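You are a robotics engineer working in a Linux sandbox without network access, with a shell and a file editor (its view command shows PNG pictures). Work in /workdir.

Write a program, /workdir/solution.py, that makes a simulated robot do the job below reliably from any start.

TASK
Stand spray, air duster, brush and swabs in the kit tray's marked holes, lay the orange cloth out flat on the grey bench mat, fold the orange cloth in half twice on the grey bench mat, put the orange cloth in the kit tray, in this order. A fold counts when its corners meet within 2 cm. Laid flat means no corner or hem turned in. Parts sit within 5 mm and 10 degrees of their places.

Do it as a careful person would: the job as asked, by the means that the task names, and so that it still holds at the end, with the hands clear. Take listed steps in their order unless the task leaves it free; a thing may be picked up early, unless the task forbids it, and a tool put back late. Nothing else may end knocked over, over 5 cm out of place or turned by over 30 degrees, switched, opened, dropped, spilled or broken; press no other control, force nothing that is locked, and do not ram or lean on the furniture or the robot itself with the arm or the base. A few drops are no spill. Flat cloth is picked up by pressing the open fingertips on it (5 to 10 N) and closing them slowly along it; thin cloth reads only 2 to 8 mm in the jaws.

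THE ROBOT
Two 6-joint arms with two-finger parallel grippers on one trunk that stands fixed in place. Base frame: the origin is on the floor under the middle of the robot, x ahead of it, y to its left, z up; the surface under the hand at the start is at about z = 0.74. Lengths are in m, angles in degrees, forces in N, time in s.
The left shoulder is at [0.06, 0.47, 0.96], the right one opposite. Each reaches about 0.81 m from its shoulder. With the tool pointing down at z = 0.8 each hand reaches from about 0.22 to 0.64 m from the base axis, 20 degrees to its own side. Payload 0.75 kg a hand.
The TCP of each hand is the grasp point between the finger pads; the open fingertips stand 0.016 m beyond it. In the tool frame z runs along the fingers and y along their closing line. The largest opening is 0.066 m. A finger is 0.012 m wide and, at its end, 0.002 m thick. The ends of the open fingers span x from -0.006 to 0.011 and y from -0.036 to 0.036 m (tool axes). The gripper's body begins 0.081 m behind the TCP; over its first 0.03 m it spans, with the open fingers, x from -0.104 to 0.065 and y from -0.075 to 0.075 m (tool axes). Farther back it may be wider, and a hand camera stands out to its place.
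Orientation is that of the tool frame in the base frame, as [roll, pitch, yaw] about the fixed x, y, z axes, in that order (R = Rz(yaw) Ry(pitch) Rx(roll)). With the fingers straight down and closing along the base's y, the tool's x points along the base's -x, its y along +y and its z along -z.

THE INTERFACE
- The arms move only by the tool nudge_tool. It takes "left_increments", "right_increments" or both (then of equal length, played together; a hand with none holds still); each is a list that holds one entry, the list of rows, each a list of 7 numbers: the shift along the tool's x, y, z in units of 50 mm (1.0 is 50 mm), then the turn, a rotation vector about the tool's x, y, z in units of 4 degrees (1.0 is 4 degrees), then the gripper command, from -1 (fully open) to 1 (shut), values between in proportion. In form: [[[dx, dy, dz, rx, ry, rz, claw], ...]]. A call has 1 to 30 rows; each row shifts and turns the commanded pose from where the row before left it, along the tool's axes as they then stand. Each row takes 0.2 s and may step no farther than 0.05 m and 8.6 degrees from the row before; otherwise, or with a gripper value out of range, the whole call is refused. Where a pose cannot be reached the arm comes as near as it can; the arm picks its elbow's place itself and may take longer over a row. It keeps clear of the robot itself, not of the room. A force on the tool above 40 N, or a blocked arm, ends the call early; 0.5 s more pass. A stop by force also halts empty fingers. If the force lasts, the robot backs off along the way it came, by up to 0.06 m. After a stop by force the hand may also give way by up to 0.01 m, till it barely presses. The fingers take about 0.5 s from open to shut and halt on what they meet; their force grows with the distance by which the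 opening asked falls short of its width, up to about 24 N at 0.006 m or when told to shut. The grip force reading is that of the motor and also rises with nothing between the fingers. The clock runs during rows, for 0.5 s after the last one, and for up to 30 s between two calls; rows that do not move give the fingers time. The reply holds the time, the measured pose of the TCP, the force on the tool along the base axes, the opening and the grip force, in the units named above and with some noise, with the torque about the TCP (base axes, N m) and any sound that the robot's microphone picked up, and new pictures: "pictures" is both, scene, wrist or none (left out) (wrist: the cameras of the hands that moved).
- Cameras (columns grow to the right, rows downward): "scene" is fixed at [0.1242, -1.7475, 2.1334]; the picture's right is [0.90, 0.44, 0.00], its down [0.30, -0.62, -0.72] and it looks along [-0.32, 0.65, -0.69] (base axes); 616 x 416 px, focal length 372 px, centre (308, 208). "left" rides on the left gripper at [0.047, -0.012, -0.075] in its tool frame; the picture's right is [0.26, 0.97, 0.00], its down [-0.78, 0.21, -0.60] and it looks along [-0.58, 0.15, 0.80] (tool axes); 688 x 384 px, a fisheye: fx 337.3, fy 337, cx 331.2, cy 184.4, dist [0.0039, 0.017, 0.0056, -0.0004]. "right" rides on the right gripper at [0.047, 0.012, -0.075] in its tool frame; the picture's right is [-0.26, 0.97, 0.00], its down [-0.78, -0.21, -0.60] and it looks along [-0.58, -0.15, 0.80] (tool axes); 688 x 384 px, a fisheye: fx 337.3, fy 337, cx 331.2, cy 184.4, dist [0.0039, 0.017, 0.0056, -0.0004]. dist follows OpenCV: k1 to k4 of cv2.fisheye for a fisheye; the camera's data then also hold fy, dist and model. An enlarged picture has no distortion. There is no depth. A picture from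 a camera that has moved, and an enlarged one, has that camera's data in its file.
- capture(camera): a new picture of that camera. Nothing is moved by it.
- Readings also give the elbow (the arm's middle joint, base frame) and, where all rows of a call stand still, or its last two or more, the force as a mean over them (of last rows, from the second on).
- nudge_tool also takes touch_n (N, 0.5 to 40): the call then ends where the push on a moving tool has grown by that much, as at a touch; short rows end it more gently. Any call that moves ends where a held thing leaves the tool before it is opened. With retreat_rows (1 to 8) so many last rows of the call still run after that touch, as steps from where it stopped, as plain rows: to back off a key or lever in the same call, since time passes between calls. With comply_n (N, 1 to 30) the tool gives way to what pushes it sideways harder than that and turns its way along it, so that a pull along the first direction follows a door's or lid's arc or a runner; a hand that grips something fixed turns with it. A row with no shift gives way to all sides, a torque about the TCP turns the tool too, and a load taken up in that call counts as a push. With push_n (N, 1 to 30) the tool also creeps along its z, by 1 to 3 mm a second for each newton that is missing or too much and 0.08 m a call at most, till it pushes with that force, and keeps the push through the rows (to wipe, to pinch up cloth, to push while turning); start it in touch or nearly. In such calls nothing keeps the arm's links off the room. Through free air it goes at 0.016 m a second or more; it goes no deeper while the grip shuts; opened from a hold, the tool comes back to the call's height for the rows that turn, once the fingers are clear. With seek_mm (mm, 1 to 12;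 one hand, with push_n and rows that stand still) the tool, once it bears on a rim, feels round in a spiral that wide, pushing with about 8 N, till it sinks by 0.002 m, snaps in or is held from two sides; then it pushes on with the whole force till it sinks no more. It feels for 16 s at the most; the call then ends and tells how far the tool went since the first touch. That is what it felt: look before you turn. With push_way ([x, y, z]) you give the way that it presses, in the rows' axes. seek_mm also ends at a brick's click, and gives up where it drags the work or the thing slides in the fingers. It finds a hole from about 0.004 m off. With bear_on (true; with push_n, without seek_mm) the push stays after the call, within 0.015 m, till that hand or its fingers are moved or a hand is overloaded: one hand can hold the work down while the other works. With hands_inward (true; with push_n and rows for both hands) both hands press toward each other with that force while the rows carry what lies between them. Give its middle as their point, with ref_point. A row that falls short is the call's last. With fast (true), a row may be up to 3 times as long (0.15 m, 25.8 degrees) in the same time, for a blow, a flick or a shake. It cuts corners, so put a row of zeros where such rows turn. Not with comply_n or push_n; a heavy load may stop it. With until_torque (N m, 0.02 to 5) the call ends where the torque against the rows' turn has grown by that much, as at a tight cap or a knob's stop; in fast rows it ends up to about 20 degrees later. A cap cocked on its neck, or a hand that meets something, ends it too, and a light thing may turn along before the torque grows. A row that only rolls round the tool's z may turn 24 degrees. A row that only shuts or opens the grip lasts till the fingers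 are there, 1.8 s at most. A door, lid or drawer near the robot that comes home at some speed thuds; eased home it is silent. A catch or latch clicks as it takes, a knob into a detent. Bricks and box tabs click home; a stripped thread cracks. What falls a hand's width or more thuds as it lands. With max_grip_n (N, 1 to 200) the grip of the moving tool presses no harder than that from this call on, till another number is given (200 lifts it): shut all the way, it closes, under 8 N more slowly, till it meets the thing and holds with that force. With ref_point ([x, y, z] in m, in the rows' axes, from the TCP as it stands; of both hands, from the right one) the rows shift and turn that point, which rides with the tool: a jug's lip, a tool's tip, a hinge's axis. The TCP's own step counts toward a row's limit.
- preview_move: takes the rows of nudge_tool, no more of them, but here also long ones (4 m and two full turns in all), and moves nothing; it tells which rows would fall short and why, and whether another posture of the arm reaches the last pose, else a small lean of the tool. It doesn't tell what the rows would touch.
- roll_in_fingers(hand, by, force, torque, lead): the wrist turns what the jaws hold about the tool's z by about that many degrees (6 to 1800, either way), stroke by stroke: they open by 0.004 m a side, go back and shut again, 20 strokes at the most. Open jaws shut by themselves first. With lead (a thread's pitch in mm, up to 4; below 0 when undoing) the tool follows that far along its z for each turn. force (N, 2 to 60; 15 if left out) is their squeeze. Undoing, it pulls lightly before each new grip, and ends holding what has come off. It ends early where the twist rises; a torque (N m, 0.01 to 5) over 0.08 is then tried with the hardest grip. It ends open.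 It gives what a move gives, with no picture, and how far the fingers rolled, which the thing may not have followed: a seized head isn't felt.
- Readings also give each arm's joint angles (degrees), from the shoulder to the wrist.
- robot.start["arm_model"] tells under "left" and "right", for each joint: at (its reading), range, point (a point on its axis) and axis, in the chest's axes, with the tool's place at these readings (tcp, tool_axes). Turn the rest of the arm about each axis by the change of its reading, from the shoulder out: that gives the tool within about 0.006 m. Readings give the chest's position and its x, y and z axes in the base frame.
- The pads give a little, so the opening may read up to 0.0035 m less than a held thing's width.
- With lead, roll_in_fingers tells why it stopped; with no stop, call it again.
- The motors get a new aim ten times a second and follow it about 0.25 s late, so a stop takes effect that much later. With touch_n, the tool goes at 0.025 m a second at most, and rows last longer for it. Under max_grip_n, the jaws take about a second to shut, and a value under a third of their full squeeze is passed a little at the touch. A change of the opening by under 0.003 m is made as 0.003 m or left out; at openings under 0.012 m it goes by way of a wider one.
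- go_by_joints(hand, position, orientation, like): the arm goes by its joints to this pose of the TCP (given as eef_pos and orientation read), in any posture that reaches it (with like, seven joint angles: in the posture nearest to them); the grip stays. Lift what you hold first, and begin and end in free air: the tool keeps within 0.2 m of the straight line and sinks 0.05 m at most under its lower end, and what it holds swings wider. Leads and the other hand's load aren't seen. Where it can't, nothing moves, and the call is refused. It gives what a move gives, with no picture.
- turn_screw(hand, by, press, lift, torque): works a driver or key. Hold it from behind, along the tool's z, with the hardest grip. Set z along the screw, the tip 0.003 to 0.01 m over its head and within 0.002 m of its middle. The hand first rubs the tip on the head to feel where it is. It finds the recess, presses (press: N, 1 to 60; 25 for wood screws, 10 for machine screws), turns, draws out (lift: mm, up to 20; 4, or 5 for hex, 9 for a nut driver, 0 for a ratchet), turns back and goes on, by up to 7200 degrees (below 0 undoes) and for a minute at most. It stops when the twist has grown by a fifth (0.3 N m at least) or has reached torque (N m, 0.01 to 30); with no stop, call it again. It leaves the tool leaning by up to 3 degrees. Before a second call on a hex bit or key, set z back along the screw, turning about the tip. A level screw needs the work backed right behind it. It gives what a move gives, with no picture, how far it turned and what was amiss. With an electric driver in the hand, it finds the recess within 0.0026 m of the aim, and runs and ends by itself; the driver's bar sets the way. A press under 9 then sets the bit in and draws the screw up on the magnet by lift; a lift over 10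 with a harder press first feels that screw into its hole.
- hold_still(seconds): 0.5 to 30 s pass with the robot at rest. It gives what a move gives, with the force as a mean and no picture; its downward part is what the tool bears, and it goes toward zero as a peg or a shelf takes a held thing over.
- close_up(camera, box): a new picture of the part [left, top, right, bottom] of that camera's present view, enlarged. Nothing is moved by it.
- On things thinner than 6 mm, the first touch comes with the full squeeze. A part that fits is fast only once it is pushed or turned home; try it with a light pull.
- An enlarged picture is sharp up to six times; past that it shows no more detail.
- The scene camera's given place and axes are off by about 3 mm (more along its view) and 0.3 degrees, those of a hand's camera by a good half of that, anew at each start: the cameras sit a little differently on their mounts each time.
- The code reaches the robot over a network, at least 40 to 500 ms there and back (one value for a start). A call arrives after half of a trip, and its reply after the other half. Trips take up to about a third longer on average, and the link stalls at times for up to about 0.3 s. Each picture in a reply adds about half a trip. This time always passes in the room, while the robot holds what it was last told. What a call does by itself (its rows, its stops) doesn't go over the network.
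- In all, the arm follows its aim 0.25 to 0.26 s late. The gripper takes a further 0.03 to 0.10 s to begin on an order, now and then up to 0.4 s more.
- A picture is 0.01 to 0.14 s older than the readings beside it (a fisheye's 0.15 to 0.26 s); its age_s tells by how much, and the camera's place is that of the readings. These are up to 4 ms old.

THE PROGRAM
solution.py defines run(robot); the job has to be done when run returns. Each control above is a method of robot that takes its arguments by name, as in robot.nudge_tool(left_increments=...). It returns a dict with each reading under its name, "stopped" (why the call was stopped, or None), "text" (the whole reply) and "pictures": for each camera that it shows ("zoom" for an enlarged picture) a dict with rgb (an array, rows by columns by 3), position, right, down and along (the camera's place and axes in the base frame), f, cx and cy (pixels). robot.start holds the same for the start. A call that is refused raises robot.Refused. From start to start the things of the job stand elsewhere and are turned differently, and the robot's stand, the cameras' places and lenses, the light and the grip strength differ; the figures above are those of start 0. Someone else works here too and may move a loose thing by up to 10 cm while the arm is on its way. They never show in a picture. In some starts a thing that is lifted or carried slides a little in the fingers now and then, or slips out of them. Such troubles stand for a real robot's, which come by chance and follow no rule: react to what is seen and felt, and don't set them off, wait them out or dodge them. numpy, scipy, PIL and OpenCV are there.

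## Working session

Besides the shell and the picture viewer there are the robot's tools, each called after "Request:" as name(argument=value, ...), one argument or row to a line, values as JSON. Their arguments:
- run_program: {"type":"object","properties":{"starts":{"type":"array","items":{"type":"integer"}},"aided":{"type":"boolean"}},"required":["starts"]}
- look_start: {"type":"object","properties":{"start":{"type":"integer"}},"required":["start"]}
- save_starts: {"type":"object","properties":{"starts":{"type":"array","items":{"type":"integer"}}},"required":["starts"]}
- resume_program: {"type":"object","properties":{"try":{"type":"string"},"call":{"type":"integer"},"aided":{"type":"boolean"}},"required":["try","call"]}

Start 0 reads:
time_s: 0.0
left_eef_pos: [0.378, 0.1773, 0.9969]
left_orientation: [179.3, -0.7, 179.9]
left_wrist_force: [-0.3, 0.7, 0.5]
left_moment: [0.01, 0.0, 0.02]
left_width: 0.0661
left_grip_force: 0.1
left_joint angles: [42.6, 15.5, 0.0, 81.5, 0.0, 84.0, 42.5]
left_elbow: [0.161, 0.3769, 1.233]
right_eef_pos: [0.3263, -0.1339, 1.0578]
right_orientation: [-179.2, -0.5, -179.8]
right_wrist_force: [0.5, -0.3, -0.1]
right_moment: [-0.01, -0.04, -0.01]
right_width: 0.0661
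right_grip_force: 0.1
right_joint angles: [51.6, 14.6, 0.0, 71.2, 0.0, 95.2, 51.3]
right_elbow: [0.1431, -0.366, 1.2349]
chest position: [0.0001, -0.0001, 0.96]
chest axes: [[1.0, -0.0002, 0.0], [0.0002, 1.0, 0.0], [0.0, 0.0, 1.0]]
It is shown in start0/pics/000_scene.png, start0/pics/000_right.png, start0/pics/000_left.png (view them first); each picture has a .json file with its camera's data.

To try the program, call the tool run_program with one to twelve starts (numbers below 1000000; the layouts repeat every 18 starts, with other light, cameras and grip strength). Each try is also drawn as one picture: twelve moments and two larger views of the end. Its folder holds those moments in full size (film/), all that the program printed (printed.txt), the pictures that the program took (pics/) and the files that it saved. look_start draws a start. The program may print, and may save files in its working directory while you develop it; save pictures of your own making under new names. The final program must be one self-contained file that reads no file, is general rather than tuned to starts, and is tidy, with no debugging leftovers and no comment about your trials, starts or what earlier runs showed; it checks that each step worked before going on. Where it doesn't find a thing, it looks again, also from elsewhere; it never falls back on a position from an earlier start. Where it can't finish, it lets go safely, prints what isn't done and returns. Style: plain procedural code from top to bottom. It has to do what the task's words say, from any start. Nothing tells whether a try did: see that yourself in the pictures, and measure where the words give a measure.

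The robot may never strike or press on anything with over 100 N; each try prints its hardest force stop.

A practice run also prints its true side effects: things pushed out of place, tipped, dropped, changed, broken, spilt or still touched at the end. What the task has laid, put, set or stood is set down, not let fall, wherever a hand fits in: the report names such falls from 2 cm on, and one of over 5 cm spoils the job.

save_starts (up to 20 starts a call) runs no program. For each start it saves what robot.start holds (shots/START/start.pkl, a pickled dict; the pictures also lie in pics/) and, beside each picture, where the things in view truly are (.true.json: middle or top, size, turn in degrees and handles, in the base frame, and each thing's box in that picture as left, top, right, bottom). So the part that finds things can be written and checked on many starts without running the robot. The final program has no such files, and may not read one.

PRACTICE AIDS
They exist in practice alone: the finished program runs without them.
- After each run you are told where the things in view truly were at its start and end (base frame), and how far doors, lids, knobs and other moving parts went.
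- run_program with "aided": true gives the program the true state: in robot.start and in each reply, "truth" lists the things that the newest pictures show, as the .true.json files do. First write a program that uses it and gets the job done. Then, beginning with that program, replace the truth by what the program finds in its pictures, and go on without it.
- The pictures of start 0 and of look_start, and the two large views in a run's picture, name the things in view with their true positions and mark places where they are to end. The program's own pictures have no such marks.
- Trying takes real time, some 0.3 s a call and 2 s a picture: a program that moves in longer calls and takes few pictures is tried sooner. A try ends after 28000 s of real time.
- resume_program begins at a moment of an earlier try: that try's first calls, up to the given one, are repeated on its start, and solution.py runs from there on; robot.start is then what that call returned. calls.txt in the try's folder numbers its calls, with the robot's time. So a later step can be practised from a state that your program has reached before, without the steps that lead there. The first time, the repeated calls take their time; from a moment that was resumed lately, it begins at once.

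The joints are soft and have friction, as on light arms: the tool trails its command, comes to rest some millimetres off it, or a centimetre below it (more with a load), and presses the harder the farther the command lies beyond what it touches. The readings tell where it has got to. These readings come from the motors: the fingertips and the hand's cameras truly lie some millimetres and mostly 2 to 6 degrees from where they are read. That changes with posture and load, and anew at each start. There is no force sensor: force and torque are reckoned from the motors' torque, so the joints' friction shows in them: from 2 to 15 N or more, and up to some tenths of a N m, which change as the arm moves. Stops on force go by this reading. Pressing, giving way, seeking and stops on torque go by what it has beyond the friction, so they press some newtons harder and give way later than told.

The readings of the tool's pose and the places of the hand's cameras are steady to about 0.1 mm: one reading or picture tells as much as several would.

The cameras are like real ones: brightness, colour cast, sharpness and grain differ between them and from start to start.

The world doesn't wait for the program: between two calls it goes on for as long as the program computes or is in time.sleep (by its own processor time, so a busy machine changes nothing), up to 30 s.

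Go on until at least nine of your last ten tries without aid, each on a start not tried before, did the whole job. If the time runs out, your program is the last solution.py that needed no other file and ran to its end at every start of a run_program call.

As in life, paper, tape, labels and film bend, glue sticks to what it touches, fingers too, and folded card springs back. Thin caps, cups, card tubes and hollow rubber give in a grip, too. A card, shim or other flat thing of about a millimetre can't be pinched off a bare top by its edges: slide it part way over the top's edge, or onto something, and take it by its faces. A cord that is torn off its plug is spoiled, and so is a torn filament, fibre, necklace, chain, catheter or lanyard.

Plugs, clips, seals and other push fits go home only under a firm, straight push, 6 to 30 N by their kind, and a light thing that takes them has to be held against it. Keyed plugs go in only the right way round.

```bash
cd /workdir; ls -laR . | head -60; nproc; free -g; python3 -c "import sys, numpy, scipy, cv2, PIL; print(sys.version, numpy.__version__, scipy.__version__, cv2.__version__, PIL.__version__)"; pip list 2>/dev/null
```

```text
.:
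total 16
drwxr-xr-x  4 agent agent 4096 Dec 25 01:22 .
drwxr-xr-x 22 root  root  4096 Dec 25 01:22 ..
drwxr-xr-x  2 agent agent 4096 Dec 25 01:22 pics
drwxr-xr-x  3 agent agent 4096 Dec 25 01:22 start0

./pics:
total 8
drwxr-xr-x 2 agent agent 4096 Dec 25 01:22 .
drwxr-xr-x 4 agent agent 4096 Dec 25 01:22 ..

./start0:
total 12
drwxr-xr-x 3 agent agent 4096 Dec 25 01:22 .
drwxr-xr-x 4 agent agent 4096 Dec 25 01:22 ..
drwxr-xr-x 2 agent agent 4096 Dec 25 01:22 pics

./start0/pics:
total 1096
drwxr-xr-x 2 agent agent   4096 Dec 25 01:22 .
drwxr-xr-x 3 agent agent   4096 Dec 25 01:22 ..
-rw-r--r-- 1 agent agent    271 Jan  1  1970 000_left.json
-rw-r--r-- 1 agent agent 314270 Jan  1  1970 000_left.png
-rw-r--r-- 1 agent agent    276 Jan  1  1970 000_right.json
-rw-r--r-- 1 agent agent 363021 Jan  1  1970 000_right.png
-rw-r--r-- 1 agent agent    198 Jan  1  1970 000_scene.json
-rw-r--r-- 1 agent agent 421698 Jan  1  1970 000_scene.png
2
               total        used        free      shared  buff/cache   available
Mem:               3           0           3           0           0           3
Swap:              0           0           0
3.13.15 (main, Aug  5 2026, 12:25:43) [GCC 15.3.0] 2.3.5 1.16.1 4.12.0 12.3.0
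```

View /workdir/start0/pics/000_scene.png

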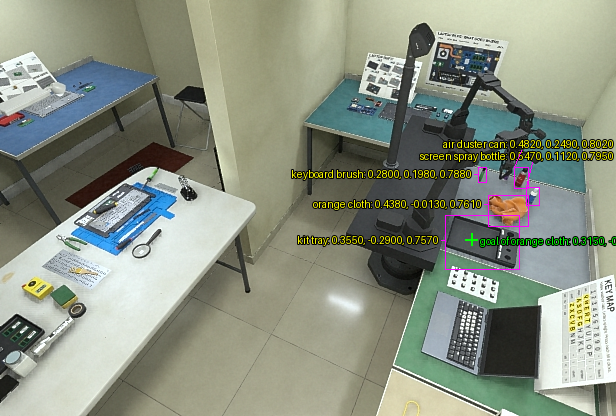

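View /workdir/start0/pics/000_right.png

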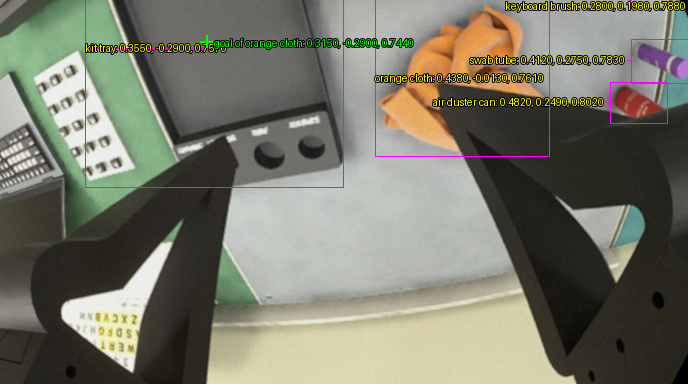

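View /workdir/start0/pics/000_left.png

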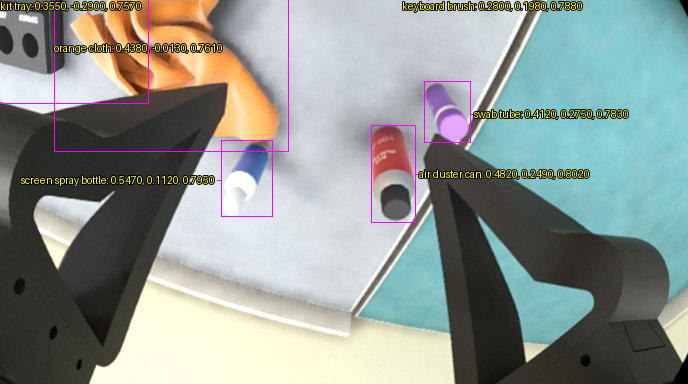

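Request:
save_starts(
  starts=[0,1,2,3,4,5,6,7,8,9,10,11,12,13,14,15,16,17],
)

```text
shots/0: start.pkl, pics/000_scene.true.json, pics/000_right.true.json, pics/000_left.true.json
shots/1: start.pkl, pics/000_scene.true.json, pics/000_right.true.json, pics/000_left.true.json
shots/2: start.pkl, pics/000_scene.true.json, pics/000_right.true.json, pics/000_left.true.json
shots/3: start.pkl, pics/000_scene.true.json, pics/000_right.true.json, pics/000_left.true.json
shots/4: start.pkl, pics/000_scene.true.json, pics/000_right.true.json, pics/000_left.true.json
shots/5: start.pkl, pics/000_scene.true.json, pics/000_right.true.json, pics/000_left.true.json
shots/6: start.pkl, pics/000_scene.true.json, pics/000_right.true.json, pics/000_left.true.json
shots/7: start.pkl, pics/000_scene.true.json, pics/000_right.true.json, pics/000_left.true.json
shots/8: start.pkl, pics/000_scene.true.json, pics/000_right.true.json, pics/000_left.true.json
shots/9: start.pkl, pics/000_scene.true.json, pics/000_right.true.json, pics/000_left.true.json
shots/10: start.pkl, pics/000_scene.true.json, pics/000_right.true.json, pics/000_left.true.json
shots/11: start.pkl, pics/000_scene.true.json, pics/000_right.true.json, pics/000_left.true.json
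shots/12: start.pkl, pics/000_scene.true.json, pics/000_right.true.json, pics/000_left.true.json
shots/13: start.pkl, pics/000_scene.true.json, pics/000_right.true.json, pics/000_left.true.json
shots/14: start.pkl, pics/000_scene.true.json, pics/000_right.true.json, pics/000_left.true.json
shots/15: start.pkl, pics/000_scene.true.json, pics/000_right.true.json, pics/000_left.true.json
shots/16: start.pkl, pics/000_scene.true.json, pics/000_right.true.json, pics/000_left.true.json
shots/17: start.pkl, pics/000_scene.true.json, pics/000_right.true.json, pics/000_left.true.json
```

```bash
cd /workdir; for f in start0/pics/*.json; do echo $f; cat $f; echo; done
```

```text
start0/pics/000_left.json
{"position": [0.332, 0.1631, 1.073], "right": [-0.2522, 0.9676, 0.0147], "down": [0.7838, 0.1954, 0.5895], "along": [0.5675, 0.1602, -0.8076], "f": 337.3, "cx": 331.2, "cy": 184.4, "fy": 337.0, "dist": [0.0039, 0.017, 0.0056, -0.0004], "model": "fisheye", "age_s": 0.201}
start0/pics/000_right.json
{"position": [0.2801, -0.1208, 1.1344], "right": [0.2532, 0.9673, -0.0157], "down": [0.7823, -0.1952, 0.5917], "along": [0.5693, -0.1621, -0.8061], "f": 337.3, "cx": 331.2, "cy": 184.4, "fy": 337.0, "dist": [0.0039, 0.017, 0.0056, -0.0004], "model": "fisheye", "age_s": 0.159}
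start0/pics/000_scene.json
{"position": [0.1242, -1.7475, 2.1334], "right": [0.8982, 0.4395, 0.0], "down": [0.3039, -0.6211, -0.7224], "along": [-0.3175, 0.6489, -0.6915], "f": 372.3, "cx": 308.0, "cy": 208.0, "age_s": 0.047}
```

```bash
cd /workdir; ls -la shots/0 shots/0/pics; cat shots/0/pics/000_scene.true.json; echo; cat shots/0/pics/000_right.true.json; echo; cat shots/0/pics/000_left.true.json; python3 - <<'E'
import pickle, numpy as np
d=pickle.load(open('shots/0/start.pkl','rb'))
for k,v in d.items():
    if k=='pictures':
        for c,p in v.items():
            print(c,{kk:(vv.shape if kk=='rgb' else vv) for kk,vv in p.items()})
    else: print(k,':',v)
E
```

```text
shots/0:
total 2316
drwxr-xr-x  3 agent agent    4096 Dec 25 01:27 .
drwxr-xr-x 20 agent agent    4096 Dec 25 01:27 ..
drwxr-xr-x  2 agent agent    4096 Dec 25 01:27 pics
-rw-r--r--  1 agent agent 2358760 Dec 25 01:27 start.pkl

shots/0/pics:
total 1124
drwxr-xr-x 2 agent agent   4096 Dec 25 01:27 .
drwxr-xr-x 3 agent agent   4096 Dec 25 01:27 ..
-rw-r--r-- 1 agent agent    271 Jan  1  1970 000_left.json
-rw-r--r-- 1 agent agent 320848 Jan  1  1970 000_left.png
-rw-r--r-- 1 agent agent   1413 Jan  1  1970 000_left.true.json
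-rw-r--r-- 1 agent agent    276 Jan  1  1970 000_right.json
-rw-r--r-- 1 agent agent 367288 Jan  1  1970 000_right.png
-rw-r--r-- 1 agent agent   1379 Jan  1  1970 000_right.true.json
-rw-r--r-- 1 agent agent    198 Jan  1  1970 000_scene.json
-rw-r--r-- 1 agent agent 424785 Jan  1  1970 000_scene.png
-rw-r--r-- 1 agent agent   1385 Jan  1  1970 000_scene.true.json
{"time_s": 0.0, "things": [{"name": "screen spray bottle", "centre": [0.547, 0.112, 0.795], "size": [0.031, 0.031, 0.11], "yaw": 65.0, "tilt": 0, "foot_top_z": [0.74, 0.85], "box": [526, 187, 539, 205]}, {"name": "air duster can", "centre": [0.482, 0.249, 0.802], "size": [0.038, 0.038, 0.124], "yaw": -32.0, "tilt": 0, "foot_top_z": [0.74, 0.864], "box": [514, 167, 528, 188]}, {"name": "keyboard brush", "centre": [0.28, 0.198, 0.788], "size": [0.019, 0.019, 0.097], "yaw": -90.0, "tilt": 0, "foot_top_z": [0.74, 0.837], "box": [478, 167, 486, 182]}, {"name": "swab tube", "centre": [0.412, 0.275, 0.783], "size": [0.026, 0.026, 0.086], "yaw": 47.0, "tilt": 0, "foot_top_z": [0.74, 0.826]}, {"name": "orange cloth", "centre": [0.438, -0.013, 0.761], "corners": [[0.532, -0.005, 0.757], [0.514, 0.125, 0.758], [0.341, 0.014, 0.764], [0.427, -0.118, 0.774]], "top_z": 0.802, "own_corners": [[0.341, 0.014, 0.764], [0.435, -0.032, 0.743], [0.41, -0.093, 0.793], [0.514, 0.125, 0.743]], "lies_open": 0.3, "box": [488, 195, 528, 226]}, {"name": "grey bench mat", "top": [0.484, -0.048, 0.74], "size": [0.74, 0.676], "yaw": -90.0}, {"name": "kit tray", "top": [0.315, -0.29, 0.744], "size": [0.212, 0.22], "yaw": -90.0}, {"name": "kit tray", "centre": [0.355, -0.29, 0.757], "size": [0.222, 0.31, 0.034], "yaw": -90.0, "tilt": 0, "foot_top_z": [0.74, 0.774], "box": [445, 215, 519, 269]}]}
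{"time_s": 0.0, "things": [{"name": "screen spray bottle", "centre": [0.547, 0.112, 0.795], "size": [0.031, 0.031, 0.11], "yaw": 65.0, "tilt": 0, "foot_top_z": [0.74, 0.85]}, {"name": "air duster can", "centre": [0.482, 0.249, 0.802], "size": [0.038, 0.038, 0.124], "yaw": -32.0, "tilt": 0, "foot_top_z": [0.74, 0.864], "box": [610, 82, 667, 123]}, {"name": "keyboard brush", "centre": [0.28, 0.198, 0.788], "size": [0.019, 0.019, 0.097], "yaw": -90.0, "tilt": 0, "foot_top_z": [0.74, 0.837], "box": [584, -86, 679, -8]}, {"name": "swab tube", "centre": [0.412, 0.275, 0.783], "size": [0.026, 0.026, 0.086], "yaw": 47.0, "tilt": 0, "foot_top_z": [0.74, 0.826], "box": [631, 39, 693, 83]}, {"name": "orange cloth", "centre": [0.438, -0.013, 0.761], "corners": [[0.532, -0.005, 0.757], [0.514, 0.125, 0.758], [0.341, 0.014, 0.764], [0.427, -0.118, 0.774]], "top_z": 0.802, "own_corners": [[0.341, 0.014, 0.764], [0.435, -0.032, 0.743], [0.41, -0.093, 0.793], [0.514, 0.125, 0.743]], "lies_open": 0.3, "box": [375, -5, 549, 156]}, {"name": "grey bench mat", "top": [0.484, -0.048, 0.74], "size": [0.74, 0.676], "yaw": -90.0}, {"name": "kit tray", "top": [0.315, -0.29, 0.744], "size": [0.212, 0.22], "yaw": -90.0}, {"name": "kit tray", "centre": [0.355, -0.29, 0.757], "size": [0.222, 0.31, 0.034], "yaw": -90.0, "tilt": 0, "foot_top_z": [0.74, 0.774], "box": [85, -88, 343, 187]}]}
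{"time_s": 0.0, "things": [{"name": "screen spray bottle", "centre": [0.547, 0.112, 0.795], "size": [0.031, 0.031, 0.11], "yaw": 65.0, "tilt": 0, "foot_top_z": [0.74, 0.85], "box": [221, 140, 272, 216]}, {"name": "air duster can", "centre": [0.482, 0.249, 0.802], "size": [0.038, 0.038, 0.124], "yaw": -32.0, "tilt": 0, "foot_top_z": [0.74, 0.864], "box": [371, 125, 415, 222]}, {"name": "keyboard brush", "centre": [0.28, 0.198, 0.788], "size": [0.019, 0.019, 0.097], "yaw": -90.0, "tilt": 0, "foot_top_z": [0.74, 0.837], "box": [402, -82, 454, -41]}, {"name": "swab tube", "centre": [0.412, 0.275, 0.783], "size": [0.026, 0.026, 0.086], "yaw": 47.0, "tilt": 0, "foot_top_z": [0.74, 0.826], "box": [424, 81, 470, 142]}, {"name": "orange cloth", "centre": [0.438, -0.013, 0.761], "corners": [[0.532, -0.005, 0.757], [0.514, 0.125, 0.758], [0.341, 0.014, 0.764], [0.427, -0.118, 0.774]], "top_z": 0.802, "own_corners": [[0.341, 0.014, 0.764], [0.435, -0.032, 0.743], [0.41, -0.093, 0.793], [0.514, 0.125, 0.743]], "lies_open": 0.3, "box": [54, -58, 288, 151]}, {"name": "grey bench mat", "top": [0.484, -0.048, 0.74], "size": [0.74, 0.676], "yaw": -90.0}, {"name": "kit tray", "top": [0.315, -0.29, 0.744], "size": [0.212, 0.22], "yaw": -90.0}, {"name": "kit tray", "centre": [0.355, -0.29, 0.757], "size": [0.222, 0.31, 0.034], "yaw": -90.0, "tilt": 0, "foot_top_z": [0.74, 0.774], "box": [-63, -189, 148, 103]}]}stopped : None
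text : time_s: 0.0
left_eef_pos: [0.378, 0.1773, 0.9969]
left_orientation: [179.3, -0.7, 179.9]
left_wrist_force: [-0.3, 0.7, 0.5]
left_moment: [0.01, 0.0, 0.02]
left_width: 0.0661
left_grip_force: 0.1
left_joint angles: [42.6, 15.5, 0.0, 81.5, 0.0, 84.0, 42.5]
left_elbow: [0.161, 0.3769, 1.233]
right_eef_pos: [0.3263, -0.1339, 1.0578]
right_orientation: [-179.2, -0.5, -179.8]
right_wrist_force: [0.5, -0.3, -0.1]
right_moment: [-0.01, -0.04, -0.01]
right_width: 0.0661
right_grip_force: 0.1
right_joint angles: [51.6, 14.6, 0.0, 71.2, 0.0, 95.2, 51.3]
right_elbow: [0.1431, -0.366, 1.2349]
chest position: [0.0001, -0.0001, 0.96]
chest axes: [[1.0, -0.0002, 0.0], [0.0002, 1.0, 0.0], [0.0, 0.0, 1.0]]
time_s : 0.0
left_eef_pos : [0.378, 0.1773, 0.9969]
left_orientation : [179.3, -0.7, 179.9]
left_wrist_force : [-0.3, 0.7, 0.5]
left_moment : [0.01, 0.0, 0.02]
left_width : 0.0661
left_grip_force : 0.1
left_joint angles : [42.6, 15.5, 0.0, 81.5, 0.0, 84.0, 42.5]
left_elbow : [0.161, 0.3769, 1.233]
right_eef_pos : [0.3263, -0.1339, 1.0578]
right_orientation : [-179.2, -0.5, -179.8]
right_wrist_force : [0.5, -0.3, -0.1]
right_moment : [-0.01, -0.04, -0.01]
right_width : 0.0661
right_grip_force : 0.1
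right_joint angles : [51.6, 14.6, 0.0, 71.2, 0.0, 95.2, 51.3]
right_elbow : [0.1431, -0.366, 1.2349]
chest position : [0.0001, -0.0001, 0.96]
chest axes : [[1.0, -0.0002, 0.0], [0.0002, 1.0, 0.0], [0.0, 0.0, 1.0]]
scene {'position': array([ 0.1242, -1.7475,  2.1334]), 'right': array([0.8982, 0.4395, 0.    ]), 'down': array([ 0.3039, -0.6211, -0.7224]), 'along': array([-0.3175,  0.6489, -0.6915]), 'f': 372.3, 'cx': 308.0, 'cy': 208.0, 'age_s': 0.047, 'rgb': (416, 616, 3)}
right {'position': array([ 0.2801, -0.1208,  1.1344]), 'right': array([ 0.2532,  0.9673, -0.0157]), 'down': array([ 0.7823, -0.1952,  0.5917]), 'along': array([ 0.5693, -0.1621, -0.8061]), 'f': 337.3, 'cx': 331.2, 'cy': 184.4, 'fy': 337.0, 'dist': array([ 0.0039,  0.017 ,  0.0056, -0.0004]), 'model': 'fisheye', 'age_s': 0.159, 'rgb': (384, 688, 3)}
left {'position': array([0.332 , 0.1631, 1.073 ]), 'right': array([-0.2522,  0.9676,  0.0147]), 'down': array([0.7838, 0.1954, 0.5895]), 'along': array([ 0.5675,  0.1602, -0.8076]), 'f': 337.3, 'cx': 331.2, 'cy': 184.4, 'fy': 337.0, 'dist': array([ 0.0039,  0.017 ,  0.0056, -0.0004]), 'model': 'fisheye', 'age_s': 0.201, 'rgb': (384, 688, 3)}
arm_model : {'left': {'at': [42.63, 15.51, 0.0, 81.48, -0.02, 83.99, 42.45], 'range': [[-175.0, 175.0], [-104.0, 70.0], [0.0, 0.0], [2.0, 178.0], [-175.0, 175.0], [-105.0, 126.0], [-175.0, 175.0]], 'point': [[0.06, 0.47, -0.048], [0.06, 0.47, 0.0], [0.06, 0.47, 0.0], [0.1612, 0.3768, 0.2732], [0.3073, 0.2423, 0.2488], [0.3803, 0.1751, 0.2366], [0.379, 0.1764, 0.1319]], 'axis': [[0.0, 0.0, -1.0], [0.6773, 0.7357, 0.0], [0.0, 0.0, 0.0], [0.6773, 0.7357, 0.0], [-0.7302, 0.6723, 0.1217], [0.6773, 0.7357, 0.0004], [0.0124, -0.0119, 0.9999]], 'slides': [False, False, False, False, False, False, False], 'tcp': [0.3779, 0.1775, 0.0369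], 'tool_axes': [[-0.9999, 0.0023, 0.0116], [0.0025, 0.9999, 0.0118], [-0.0116, 0.0119, -0.9999]]}, 'right': {'at': [51.63, 14.58, 0.0, 71.16, -0.04, 95.23, 51.35], 'range': [[-175.0, 175.0], [-104.0, 70.0], [0.0, 0.0], [2.0, 178.0], [-175.0, 175.0], [-105.0, 126.0], [-175.0, 175.0]], 'point': [[0.06, -0.47, -0.0481], [0.06, -0.47, 0.0], [0.06, -0.47, 0.0], [0.1426, -0.3656, 0.2754], [0.2664, -0.2092, 0.2902], [0.3283, -0.131, 0.2976], [0.3273, -0.1325, 0.1929]], 'axis': [[0.0, 0.0, 1.0], [-0.7841, 0.6207, 0.0], [0.0, 0.0, 0.0], [-0.7841, 0.6207, 0.0], [0.619, 0.7819, 0.0743], [-0.784, 0.6207, -0.0007], [-0.0099, -0.0137, -0.9999]], 'slides': [False, False, False, False, False, False, False], 'tcp': [0.3264, -0.1338, 0.0979], 'tool_axes': [[-1.0, -0.0041, 0.0092], [-0.0043, 0.9999, -0.0137], [-0.0091, -0.0137, -0.9999]]}}
```

```bash
cd /workdir; mkdir -p dev; python3 - <<'E'
import json, pickle, numpy as np
for s in range(18):
    t=json.load(open(f'shots/{s}/pics/000_scene.true.json'))
    d=pickle.load(open(f'shots/{s}/start.pkl','rb'))
    print('== start',s, 'L',d['left_eef_pos'],'R',d['right_eef_pos'], 'chest', d['chest position'], 'scene', d['pictures']['scene']['position'], d['pictures']['scene']['f'], d['pictures']['left']['f'])
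    for th in t['things']:
        if th['name']=='orange cloth':
            print('  cloth',th['centre'],th['top_z'],th['own_corners'],th['lies_open'])
        else:
            print('  ',th['name'],th.get('centre',th.get('top')),th['size'],th['yaw'],th.get('tilt'),th.get('foot_top_z'))
E
python3 - <<'E'
import cv2, numpy as np
ims=[]
for s in range(18):
    im=cv2.imread(f'/workdir/shots/{s}/pics/000_scene.png')
    cv2.putText(im,str(s),(5,30),0,1,(0,0,255),2)
    ims.append(im)
for k in range(2):
    rows=[np.hstack(ims[k*9+r*3:k*9+r*3+3]) for r in range(3)]
    cv2.imwrite(f'/workdir/dev/scenes{k}.png',np.vstack(rows))
E
```

```text
== start 0 L [0.378, 0.1773, 0.9969] R [0.3263, -0.1339, 1.0578] chest [0.0001, -0.0001, 0.96] scene [ 0.1242 -1.7475  2.1334] 372.3 337.3
   screen spray bottle [0.547, 0.112, 0.795] [0.031, 0.031, 0.11] 65.0 0 [0.74, 0.85]
   air duster can [0.482, 0.249, 0.802] [0.038, 0.038, 0.124] -32.0 0 [0.74, 0.864]
   keyboard brush [0.28, 0.198, 0.788] [0.019, 0.019, 0.097] -90.0 0 [0.74, 0.837]
   swab tube [0.412, 0.275, 0.783] [0.026, 0.026, 0.086] 47.0 0 [0.74, 0.826]
  cloth [0.438, -0.013, 0.761] 0.802 [[0.341, 0.014, 0.764], [0.435, -0.032, 0.743], [0.41, -0.093, 0.793], [0.514, 0.125, 0.743]] 0.3
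   grey bench mat [0.484, -0.048, 0.74] [0.74, 0.676] -90.0 None None
   kit tray [0.315, -0.29, 0.744] [0.212, 0.22] -90.0 None None
   kit tray [0.355, -0.29, 0.757] [0.222, 0.31, 0.034] -90.0 0 [0.74, 0.774]
== start 1 L [0.3134, 0.1627, 1.0429] R [0.2704, -0.1009, 1.0693] chest [-0.0001, -0.0001, 0.96] scene [-0.0112 -2.0239  1.802 ] 373.4 337.3
   screen spray bottle [0.314, 0.157, 0.795] [0.031, 0.031, 0.11] 107.0 0 [0.74, 0.85]
   air duster can [0.245, 0.18, 0.802] [0.038, 0.038, 0.124] -127.0 0 [0.74, 0.864]
   keyboard brush [0.448, 0.263, 0.788] [0.019, 0.019, 0.097] -86.0 0 [0.74, 0.837]
   swab tube [0.531, 0.11, 0.783] [0.026, 0.026, 0.086] 111.0 0 [0.74, 0.826]
  cloth [0.376, -0.032, 0.763] 0.806 [[0.288, 0.024, 0.752], [0.365, -0.059, 0.742], [0.334, -0.094, 0.794], [0.448, 0.08, 0.743]] 0.27
   grey bench mat [0.484, -0.048, 0.74] [0.74, 0.676] -90.0 None None
   kit tray [0.315, -0.29, 0.744] [0.212, 0.22] -90.0 None None
   kit tray [0.355, -0.29, 0.757] [0.222, 0.31, 0.034] -90.0 0 [0.74, 0.774]
== start 2 L [0.3929, 0.1395, 0.9766] R [0.3165, -0.1572, 1.0339] chest [-0.0003, 0.0, 0.9599] scene [-0.054  -1.9206  2.0222] 380.6 337.3
   screen spray bottle [0.261, 0.141, 0.795] [0.031, 0.031, 0.11] -70.0 0 [0.74, 0.85]
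   air duster can [0.38, 0.087, 0.802] [0.038, 0.038, 0.124] -111.0 0 [0.74, 0.864]
   keyboard brush [0.254, 0.094, 0.788] [0.019, 0.019, 0.097] -100.0 0 [0.74, 0.837]
   swab tube [0.447, 0.199, 0.783] [0.026, 0.026, 0.086] 81.0 0 [0.74, 0.826]
  cloth [0.44, -0.045, 0.759] 0.793 [[0.348, -0.002, 0.768], [0.431, -0.07, 0.743], [0.466, -0.198, 0.763], [0.496, 0.08, 0.743]] 0.35
   grey bench mat [0.484, -0.098, 0.74] [0.74, 0.676] -90.0 None None
   kit tray [0.315, -0.34, 0.744] [0.212, 0.22] -90.0 None None
   kit tray [0.355, -0.34, 0.757] [0.222, 0.31, 0.034] -90.0 0 [0.74, 0.774]
== start 3 L [0.3664, 0.1991, 0.982] R [0.378, -0.1756, 0.9908] chest [-0.0001, 0.0001, 0.9601] scene [-1.2556 -1.9509  2.0642] 393.8 337.3
   screen spray bottle [0.25, 0.086, 0.795] [0.031, 0.031, 0.11] -34.0 0 [0.74, 0.85]
   air duster can [0.247, 0.177, 0.802] [0.038, 0.038, 0.124] -113.0 0 [0.74, 0.864]
   keyboard brush [0.245, 0.243, 0.788] [0.019, 0.019, 0.097] -92.0 0 [0.74, 0.837]
   swab tube [0.631, 0.269, 0.783] [0.026, 0.026, 0.086] -39.0 0 [0.74, 0.826]
  cloth [0.429, 0.0, 0.76] 0.794 [[0.332, 0.03, 0.766], [0.433, -0.022, 0.743], [0.466, -0.143, 0.743], [0.5, 0.121, 0.743]] 0.32
   grey bench mat [0.534, -0.048, 0.74] [0.74, 0.676] -90.0 None None
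   kit tray [0.365, -0.29, 0.744] [0.212, 0.22] -90.0 None None
   kit tray [0.405, -0.29, 0.757] [0.222, 0.31, 0.034] -90.0 0 [0.74, 0.774]
   key cap [0.365, -0.527, 0.757] [0.016, 0.016, 0.006] -90.0 0 [0.754, 0.76]
   key cap [0.405, -0.527, 0.757] [0.016, 0.016, 0.006] -90.0 0 [0.754, 0.76]
   key cap [0.325, -0.527, 0.757] [0.016, 0.016, 0.006] 0.0 0 [0.754, 0.76]
   key cap [0.445, -0.527, 0.757] [0.016, 0.016, 0.006] -90.0 0 [0.754, 0.76]
== start 4 L [0.3781, 0.1754, 0.9787] R [0.3129, -0.1645, 1.0768] chest [0.0, -0.0002, 0.9601] scene [ 0.2594 -1.9536  1.804 ] 369.2 337.3
   screen spray bottle [0.259, 0.098, 0.795] [0.031, 0.031, 0.11] 136.0 0 [0.74, 0.85]
   air duster can [0.602, 0.207, 0.802] [0.038, 0.038, 0.124] -110.0 0 [0.74, 0.864]
   keyboard brush [0.29, 0.163, 0.788] [0.019, 0.019, 0.097] -58.0 0 [0.74, 0.837]
   swab tube [0.378, 0.142, 0.783] [0.026, 0.026, 0.086] -144.0 0 [0.74, 0.826]
  cloth [0.449, -0.031, 0.759] 0.805 [[0.348, 0.009, 0.767], [0.433, -0.053, 0.743], [0.527, -0.183, 0.748], [0.535, 0.1, 0.745]] 0.38
   grey bench mat [0.484, -0.048, 0.74] [0.74, 0.676] -90.0 None None
   kit tray [0.315, -0.29, 0.744] [0.212, 0.22] -90.0 None None
   kit tray [0.355, -0.29, 0.757] [0.222, 0.31, 0.034] -90.0 0 [0.74, 0.774]
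== start 5 L [0.3366, 0.2473, 1.0] R [0.2834, -0.0534, 1.0563] chest [-0.0, 0.0002, 0.9598] scene [ 0.62   -1.7343  1.8088] 360.7 337.3
   screen spray bottle [0.263, 0.243, 0.795] [0.031, 0.031, 0.11] 3.0 0 [0.74, 0.85]
   air duster can [0.406, 0.273, 0.802] [0.038, 0.038, 0.124] 51.0 0 [0.74, 0.864]
   keyboard brush [0.341, 0.184, 0.788] [0.019, 0.019, 0.097] -61.0 0 [0.74, 0.837]
   swab tube [0.375, 0.339, 0.783] [0.026, 0.026, 0.086] 74.0 0 [0.74, 0.826]
  cloth [0.377, 0.043, 0.76] 0.805 [[0.286, 0.101, 0.75], [0.356, 0.019, 0.742], [0.391, -0.102, 0.743], [0.456, 0.156, 0.743]] 0.34
   grey bench mat [0.484, 0.002, 0.74] [0.74, 0.676] -90.0 None None
   kit tray [0.315, -0.24, 0.744] [0.212, 0.22] -90.0 None None
   kit tray [0.355, -0.24, 0.757] [0.222, 0.31, 0.034] -90.0 0 [0.74, 0.774]
== start 6 L [0.4321, 0.2397, 0.9833] R [0.2609, -0.1227, 1.0827] chest [-0.0001, -0.0, 0.9601] scene [ 0.2904 -1.9876  1.7617] 369.2 337.3
   screen spray bottle [0.33, 0.199, 0.795] [0.031, 0.031, 0.11] -167.0 0 [0.74, 0.85]
   air duster can [0.64, 0.088, 0.802] [0.038, 0.038, 0.124] -39.0 0 [0.74, 0.864]
   keyboard brush [0.441, 0.181, 0.788] [0.019, 0.019, 0.097] -93.0 0 [0.74, 0.837]
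   swab tube [0.494, 0.214, 0.783] [0.026, 0.026, 0.086] 85.0 0 [0.74, 0.826]
  cloth [0.451, -0.015, 0.761] 0.807 [[0.361, 0.016, 0.746], [0.441, -0.041, 0.743], [0.429, -0.088, 0.793], [0.532, 0.122, 0.743]] 0.29
   grey bench mat [0.534, -0.048, 0.74] [0.74, 0.676] -90.0 None None
   kit tray [0.365, -0.29, 0.744] [0.212, 0.22] -90.0 None None
   kit tray [0.405, -0.29, 0.757] [0.222, 0.31, 0.034] -90.0 0 [0.74, 0.774]
== start 7 L [0.374, 0.1847, 1.0085] R [0.3251, -0.1363, 0.989] chest [0.0, 0.0, 0.96] scene [-0.6286 -1.5024  2.3113] 288.1 337.3
   screen spray bottle [0.363, 0.187, 0.795] [0.031, 0.031, 0.11] -124.0 0 [0.74, 0.85]
   air duster can [0.335, 0.271, 0.802] [0.038, 0.038, 0.124] -105.0 0 [0.74, 0.864]
   keyboard brush [0.296, 0.125, 0.788] [0.019, 0.019, 0.097] -62.0 0 [0.74, 0.837]
   swab tube [0.485, 0.272, 0.783] [0.026, 0.026, 0.086] -114.0 0 [0.74, 0.826]
  cloth [0.461, -0.021, 0.76] 0.799 [[0.362, -0.011, 0.766], [0.455, -0.037, 0.743], [0.509, -0.158, 0.743], [0.508, 0.126, 0.743]] 0.35
   grey bench mat [0.584, -0.048, 0.74] [0.74, 0.676] -90.0 None None
   kit tray [0.415, -0.29, 0.744] [0.212, 0.22] -90.0 None None
   kit tray [0.455, -0.29, 0.757] [0.222, 0.31, 0.034] -90.0 0 [0.74, 0.774]
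== start 8 L [0.3393, 0.0956, 1.0118] R [0.3599, -0.211, 1.0078] chest [-0.0002, 0.0, 0.9601] scene [0.5992 0.3444 2.2007] 361.6 337.3
   screen spray bottle [0.246, 0.083, 0.795] [0.031, 0.031, 0.11] 43.0 0 [0.74, 0.85]
   air duster can [0.408, 0.184, 0.802] [0.038, 0.038, 0.124] 43.0 0 [0.74, 0.864]
   keyboard brush [0.332, 0.132, 0.788] [0.019, 0.019, 0.097] -88.0 0 [0.74, 0.837]
   swab tube [0.271, 0.254, 0.783] [0.026, 0.026, 0.086] 1.0 0 [0.74, 0.826]
  cloth [0.367, -0.063, 0.763] 0.805 [[0.271, -0.049, 0.761], [0.366, -0.084, 0.743], [0.464, -0.183, 0.773], [0.426, 0.061, 0.743]] 0.34
   grey bench mat [0.484, -0.098, 0.74] [0.74, 0.676] -90.0 None None
   kit tray [0.315, -0.34, 0.744] [0.212, 0.22] -90.0 None None
   kit tray [0.355, -0.34, 0.757] [0.222, 0.31, 0.034] -90.0 0 [0.74, 0.774]
   key cap [0.355, -0.577, 0.757] [0.016, 0.016, 0.006] -90.0 0 [0.754, 0.76]
   key cap [0.395, -0.577, 0.757] [0.016, 0.016, 0.006] -90.0 0 [0.754, 0.76]
   key cap [0.315, -0.577, 0.757] [0.016, 0.016, 0.006] -90.0 0 [0.754, 0.76]
== start 9 L [0.3303, 0.1236, 0.9875] R [0.2659, -0.1125, 1.0674] chest [0.0001, 0.0, 0.9601] scene [ 0.313  -2.0452  2.3098] 454.9 337.3
   screen spray bottle [0.466, 0.182, 0.795] [0.031, 0.031, 0.11] -77.0 0 [0.74, 0.85]
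   air duster can [0.426, 0.121, 0.802] [0.038, 0.038, 0.124] -93.0 0 [0.74, 0.864]
   keyboard brush [0.298, 0.14, 0.788] [0.019, 0.019, 0.097] -81.0 0 [0.74, 0.837]
   swab tube [0.715, 0.263, 0.783] [0.026, 0.026, 0.086] -104.0 0 [0.74, 0.826]
  cloth [0.527, -0.023, 0.759] 0.793 [[0.425, -0.002, 0.769], [0.529, -0.041, 0.743], [0.587, -0.159, 0.743], [0.575, 0.112, 0.743]] 0.35
   grey bench mat [0.584, -0.048, 0.74] [0.74, 0.676] -90.0 None None
   kit tray [0.415, -0.29, 0.744] [0.212, 0.22] -90.0 None None
   kit tray [0.455, -0.29, 0.757] [0.222, 0.31, 0.034] -90.0 0 [0.74, 0.774]
== start 10 L [0.3188, 0.1517, 1.0283] R [0.2781, -0.0756, 1.0401] chest [0.0001, -0.0, 0.9598] scene [-7.0000e-04 -1.8352e+00  2.0704e+00] 381.9 337.3
   screen spray bottle [0.268, 0.224, 0.795] [0.031, 0.031, 0.11] 24.0 0 [0.74, 0.85]
   air duster can [0.538, 0.24, 0.802] [0.038, 0.038, 0.124] -37.0 0 [0.74, 0.864]
   keyboard brush [0.233, 0.14, 0.788] [0.019, 0.019, 0.097] -90.0 0 [0.74, 0.837]
   swab tube [0.422, 0.248, 0.783] [0.026, 0.026, 0.086] -153.0 0 [0.74, 0.826]
  cloth [0.395, 0.029, 0.759] 0.797 [[0.296, 0.049, 0.743], [0.389, 0.005, 0.743], [0.47, -0.102, 0.743], [0.463, 0.167, 0.743]] 0.35
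   grey bench mat [0.484, -0.048, 0.74] [0.74, 0.676] -90.0 None None
   kit tray [0.315, -0.29, 0.744] [0.212, 0.22] -90.0 None None
   kit tray [0.355, -0.29, 0.757] [0.222, 0.31, 0.034] -90.0 0 [0.74, 0.774]
== start 11 L [0.4602, 0.3198, 1.0151] R [0.3478, -0.0607, 1.0258] chest [-0.0, -0.0001, 0.96] scene [ 0.3351 -1.6894  2.0238] 389.8 337.3
   screen spray bottle [0.29, 0.302, 0.795] [0.031, 0.031, 0.11] -54.0 0 [0.74, 0.85]
   air duster can [0.367, 0.264, 0.802] [0.038, 0.038, 0.124] 29.0 0 [0.74, 0.864]
   keyboard brush [0.23, 0.274, 0.788] [0.019, 0.019, 0.097] -114.0 0 [0.74, 0.837]
   swab tube [0.468, 0.357, 0.783] [0.026, 0.026, 0.086] -91.0 0 [0.74, 0.826]
  cloth [0.372, 0.11, 0.762] 0.809 [[0.272, 0.152, 0.75], [0.363, 0.085, 0.743], [0.35, 0.027, 0.777], [0.44, 0.232, 0.742]] 0.3
   grey bench mat [0.484, 0.052, 0.74] [0.74, 0.676] -90.0 None None
   kit tray [0.315, -0.19, 0.744] [0.212, 0.22] -90.0 None None
   kit tray [0.355, -0.19, 0.757] [0.222, 0.31, 0.034] -90.0 0 [0.74, 0.774]
   key cap [0.355, -0.427, 0.757] [0.016, 0.016, 0.006] -90.0 0 [0.754, 0.76]
== start 12 L [0.3414, 0.0894, 1.0425] R [0.3698, -0.1934, 0.9882] chest [-0.0001, -0.0001, 0.9601] scene [-0.1996 -1.9255  2.0845] 385.4 337.3
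   screen spray bottle [0.428, 0.122, 0.795] [0.031, 0.031, 0.11] -157.0 0 [0.74, 0.85]
   air duster can [0.564, 0.149, 0.802] [0.038, 0.038, 0.124] 89.0 0 [0.74, 0.864]
   keyboard brush [0.396, 0.191, 0.788] [0.019, 0.019, 0.097] -76.0 0 [0.74, 0.837]
   swab tube [0.319, 0.071, 0.783] [0.026, 0.026, 0.086] 22.0 0 [0.74, 0.826]
  cloth [0.421, -0.092, 0.76] 0.804 [[0.321, -0.07, 0.767], [0.424, -0.109, 0.743], [0.498, -0.231, 0.743], [0.48, 0.042, 0.743]] 0.36
   grey bench mat [0.534, -0.148, 0.74] [0.74, 0.676] -90.0 None None
   kit tray [0.365, -0.39, 0.744] [0.212, 0.22] -90.0 None None
   kit tray [0.405, -0.39, 0.757] [0.222, 0.31, 0.034] -90.0 0 [0.74, 0.774]
== start 13 L [0.3667, 0.1996, 1.02] R [0.3864, -0.1551, 0.9806] chest [-0.0001, -0.0, 0.96] scene [-0.9626 -1.4854  2.2214] 252.0 337.3
   screen spray bottle [0.257, 0.283, 0.795] [0.031, 0.031, 0.11] 1.0 0 [0.74, 0.85]
   air duster can [0.619, 0.26, 0.802] [0.038, 0.038, 0.124] 100.0 0 [0.74, 0.864]
   keyboard brush [0.357, 0.263, 0.788] [0.019, 0.019, 0.097] -66.0 0 [0.74, 0.837]
   swab tube [0.227, 0.191, 0.783] [0.026, 0.026, 0.086] 38.0 0 [0.74, 0.826]
  cloth [0.428, -0.023, 0.76] 0.802 [[0.327, 0.003, 0.77], [0.427, -0.042, 0.743], [0.493, -0.153, 0.778], [0.482, 0.118, 0.743]] 0.35
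   grey bench mat [0.484, -0.048, 0.74] [0.74, 0.676] -90.0 None None
   kit tray [0.315, -0.29, 0.744] [0.212, 0.22] -90.0 None None
   kit tray [0.355, -0.29, 0.757] [0.222, 0.31, 0.034] -90.0 0 [0.74, 0.774]
   key cap [0.395, -0.527, 0.757] [0.016, 0.016, 0.006] -90.0 0 [0.754, 0.76]
   key cap [0.355, -0.527, 0.757] [0.016, 0.016, 0.006] -90.0 0 [0.754, 0.76]
   key cap [0.435, -0.527, 0.757] [0.016, 0.016, 0.006] -90.0 0 [0.754, 0.76]
   key cap [0.315, -0.527, 0.757] [0.016, 0.016, 0.006] -90.0 0 [0.754, 0.76]
   key cap [0.275, -0.527, 0.757] [0.016, 0.016, 0.006] 0.0 0 [0.754, 0.76]
== start 14 L [0.3261, 0.1354, 0.9972] R [0.271, -0.0999, 1.0784] chest [0.0001, 0.0001, 0.96] scene [ 0.3754 -1.3761  2.3351] 403.2 337.3
   screen spray bottle [0.51, 0.263, 0.795] [0.031, 0.031, 0.11] 1.0 0 [0.74, 0.85]
   air duster can [0.292, 0.101, 0.802] [0.038, 0.038, 0.124] -144.0 0 [0.74, 0.864]
   keyboard brush [0.217, 0.145, 0.788] [0.019, 0.019, 0.097] -67.0 0 [0.74, 0.837]
   swab tube [0.383, 0.123, 0.783] [0.026, 0.026, 0.086] -39.0 0 [0.74, 0.826]
  cloth [0.465, -0.02, 0.761] 0.808 [[0.369, 0.032, 0.758], [0.451, -0.04, 0.743], [0.503, -0.17, 0.743], [0.545, 0.113, 0.743]] 0.36
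   grey bench mat [0.484, -0.048, 0.74] [0.74, 0.676] -90.0 None None
   kit tray [0.315, -0.29, 0.744] [0.212, 0.22] -90.0 None None
   kit tray [0.355, -0.29, 0.757] [0.222, 0.31, 0.034] -90.0 0 [0.74, 0.774]
== start 15 L [0.3606, 0.3213, 0.9818] R [0.3434, -0.0787, 0.9928] chest [-0.0002, -0.0001, 0.96] scene [-0.0667 -1.6927  2.1561] 384.5 337.3
   screen spray bottle [0.586, 0.384, 0.795] [0.031, 0.031, 0.11] 99.0 0 [0.74, 0.85]
   air duster can [0.646, 0.276, 0.802] [0.038, 0.038, 0.124] -20.0 0 [0.74, 0.864]
   keyboard brush [0.421, 0.257, 0.788] [0.019, 0.019, 0.097] -70.0 0 [0.74, 0.837]
   swab tube [0.287, 0.373, 0.783] [0.026, 0.026, 0.086] 10.0 0 [0.74, 0.826]
  cloth [0.393, 0.093, 0.761] 0.804 [[0.308, 0.158, 0.745], [0.378, 0.067, 0.743], [0.352, 0.034, 0.775], [0.463, 0.199, 0.743]] 0.29
   grey bench mat [0.534, 0.052, 0.74] [0.74, 0.676] -90.0 None None
   kit tray [0.365, -0.19, 0.744] [0.212, 0.22] -90.0 None None
   kit tray [0.405, -0.19, 0.757] [0.222, 0.31, 0.034] -90.0 0 [0.74, 0.774]
   key cap [0.325, -0.427, 0.757] [0.016, 0.016, 0.006] 0.0 0 [0.754, 0.76]
   key cap [0.365, -0.427, 0.757] [0.016, 0.016, 0.006] -90.0 0 [0.754, 0.76]
   key cap [0.405, -0.427, 0.757] [0.016, 0.016, 0.006] -90.0 0 [0.754, 0.76]
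   key cap [0.445, -0.427, 0.757] [0.016, 0.016, 0.006] -90.0 0 [0.754, 0.76]
   key cap [0.325, -0.465, 0.757] [0.016, 0.016, 0.006] -90.0 0 [0.754, 0.76]
   key cap [0.365, -0.465, 0.757] [0.016, 0.016, 0.006] -90.0 0 [0.754, 0.76]
== start 16 L [0.3456, 0.2348, 1.0065] R [0.3312, -0.1202, 0.9928] chest [0.0002, 0.0001, 0.9601] scene [-1.349  -2.2457  2.3263] 517.6 337.3
   screen spray bottle [0.397, 0.301, 0.795] [0.031, 0.031, 0.11] -101.0 0 [0.74, 0.85]
   air duster can [0.396, 0.239, 0.802] [0.038, 0.038, 0.124] 99.0 0 [0.74, 0.864]
   keyboard brush [0.376, 0.172, 0.788] [0.019, 0.019, 0.097] -50.0 0 [0.74, 0.837]
   swab tube [0.233, 0.231, 0.783] [0.026, 0.026, 0.086] 39.0 0 [0.74, 0.826]
  cloth [0.414, 0.042, 0.759] 0.798 [[0.312, 0.064, 0.768], [0.415, 0.025, 0.743], [0.481, -0.082, 0.745], [0.461, 0.175, 0.743]] 0.35
   grey bench mat [0.484, 0.002, 0.74] [0.74, 0.676] -90.0 None None
   kit tray [0.315, -0.24, 0.744] [0.212, 0.22] -90.0 None None
   kit tray [0.355, -0.24, 0.757] [0.222, 0.31, 0.034] -90.0 0 [0.74, 0.774]
   key cap [0.315, -0.477, 0.757] [0.016, 0.016, 0.006] -90.0 0 [0.754, 0.76]
   key cap [0.355, -0.477, 0.757] [0.016, 0.016, 0.006] -90.0 0 [0.754, 0.76]
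   key cap [0.275, -0.477, 0.757] [0.016, 0.016, 0.006] 0.0 0 [0.754, 0.76]
   key cap [0.395, -0.477, 0.757] [0.016, 0.016, 0.006] -90.0 0 [0.754, 0.76]
== start 17 L [0.3624, 0.2077, 1.0384] R [0.3352, -0.1096, 1.0292] chest [-0.0, -0.0, 0.9601] scene [ 0.2232 -2.2483  2.0375] 467.1 337.3
   screen spray bottle [0.244, 0.197, 0.795] [0.031, 0.031, 0.11] 20.0 0 [0.74, 0.85]
   air duster can [0.328, 0.112, 0.802] [0.038, 0.038, 0.124] 10.0 0 [0.74, 0.864]
   keyboard brush [0.269, 0.278, 0.788] [0.019, 0.019, 0.097] -77.0 0 [0.74, 0.837]
   swab tube [0.521, 0.216, 0.783] [0.026, 0.026, 0.086] 178.0 0 [0.74, 0.826]
  cloth [0.348, -0.034, 0.759] 0.795 [[0.251, 0.003, 0.768], [0.343, -0.053, 0.743], [0.389, -0.182, 0.772], [0.429, 0.083, 0.743]] 0.35
   grey bench mat [0.484, -0.048, 0.74] [0.74, 0.676] -90.0 None None
   kit tray [0.315, -0.29, 0.744] [0.212, 0.22] -90.0 None None
   kit tray [0.355, -0.29, 0.757] [0.222, 0.31, 0.034] -90.0 0 [0.74, 0.774]
```

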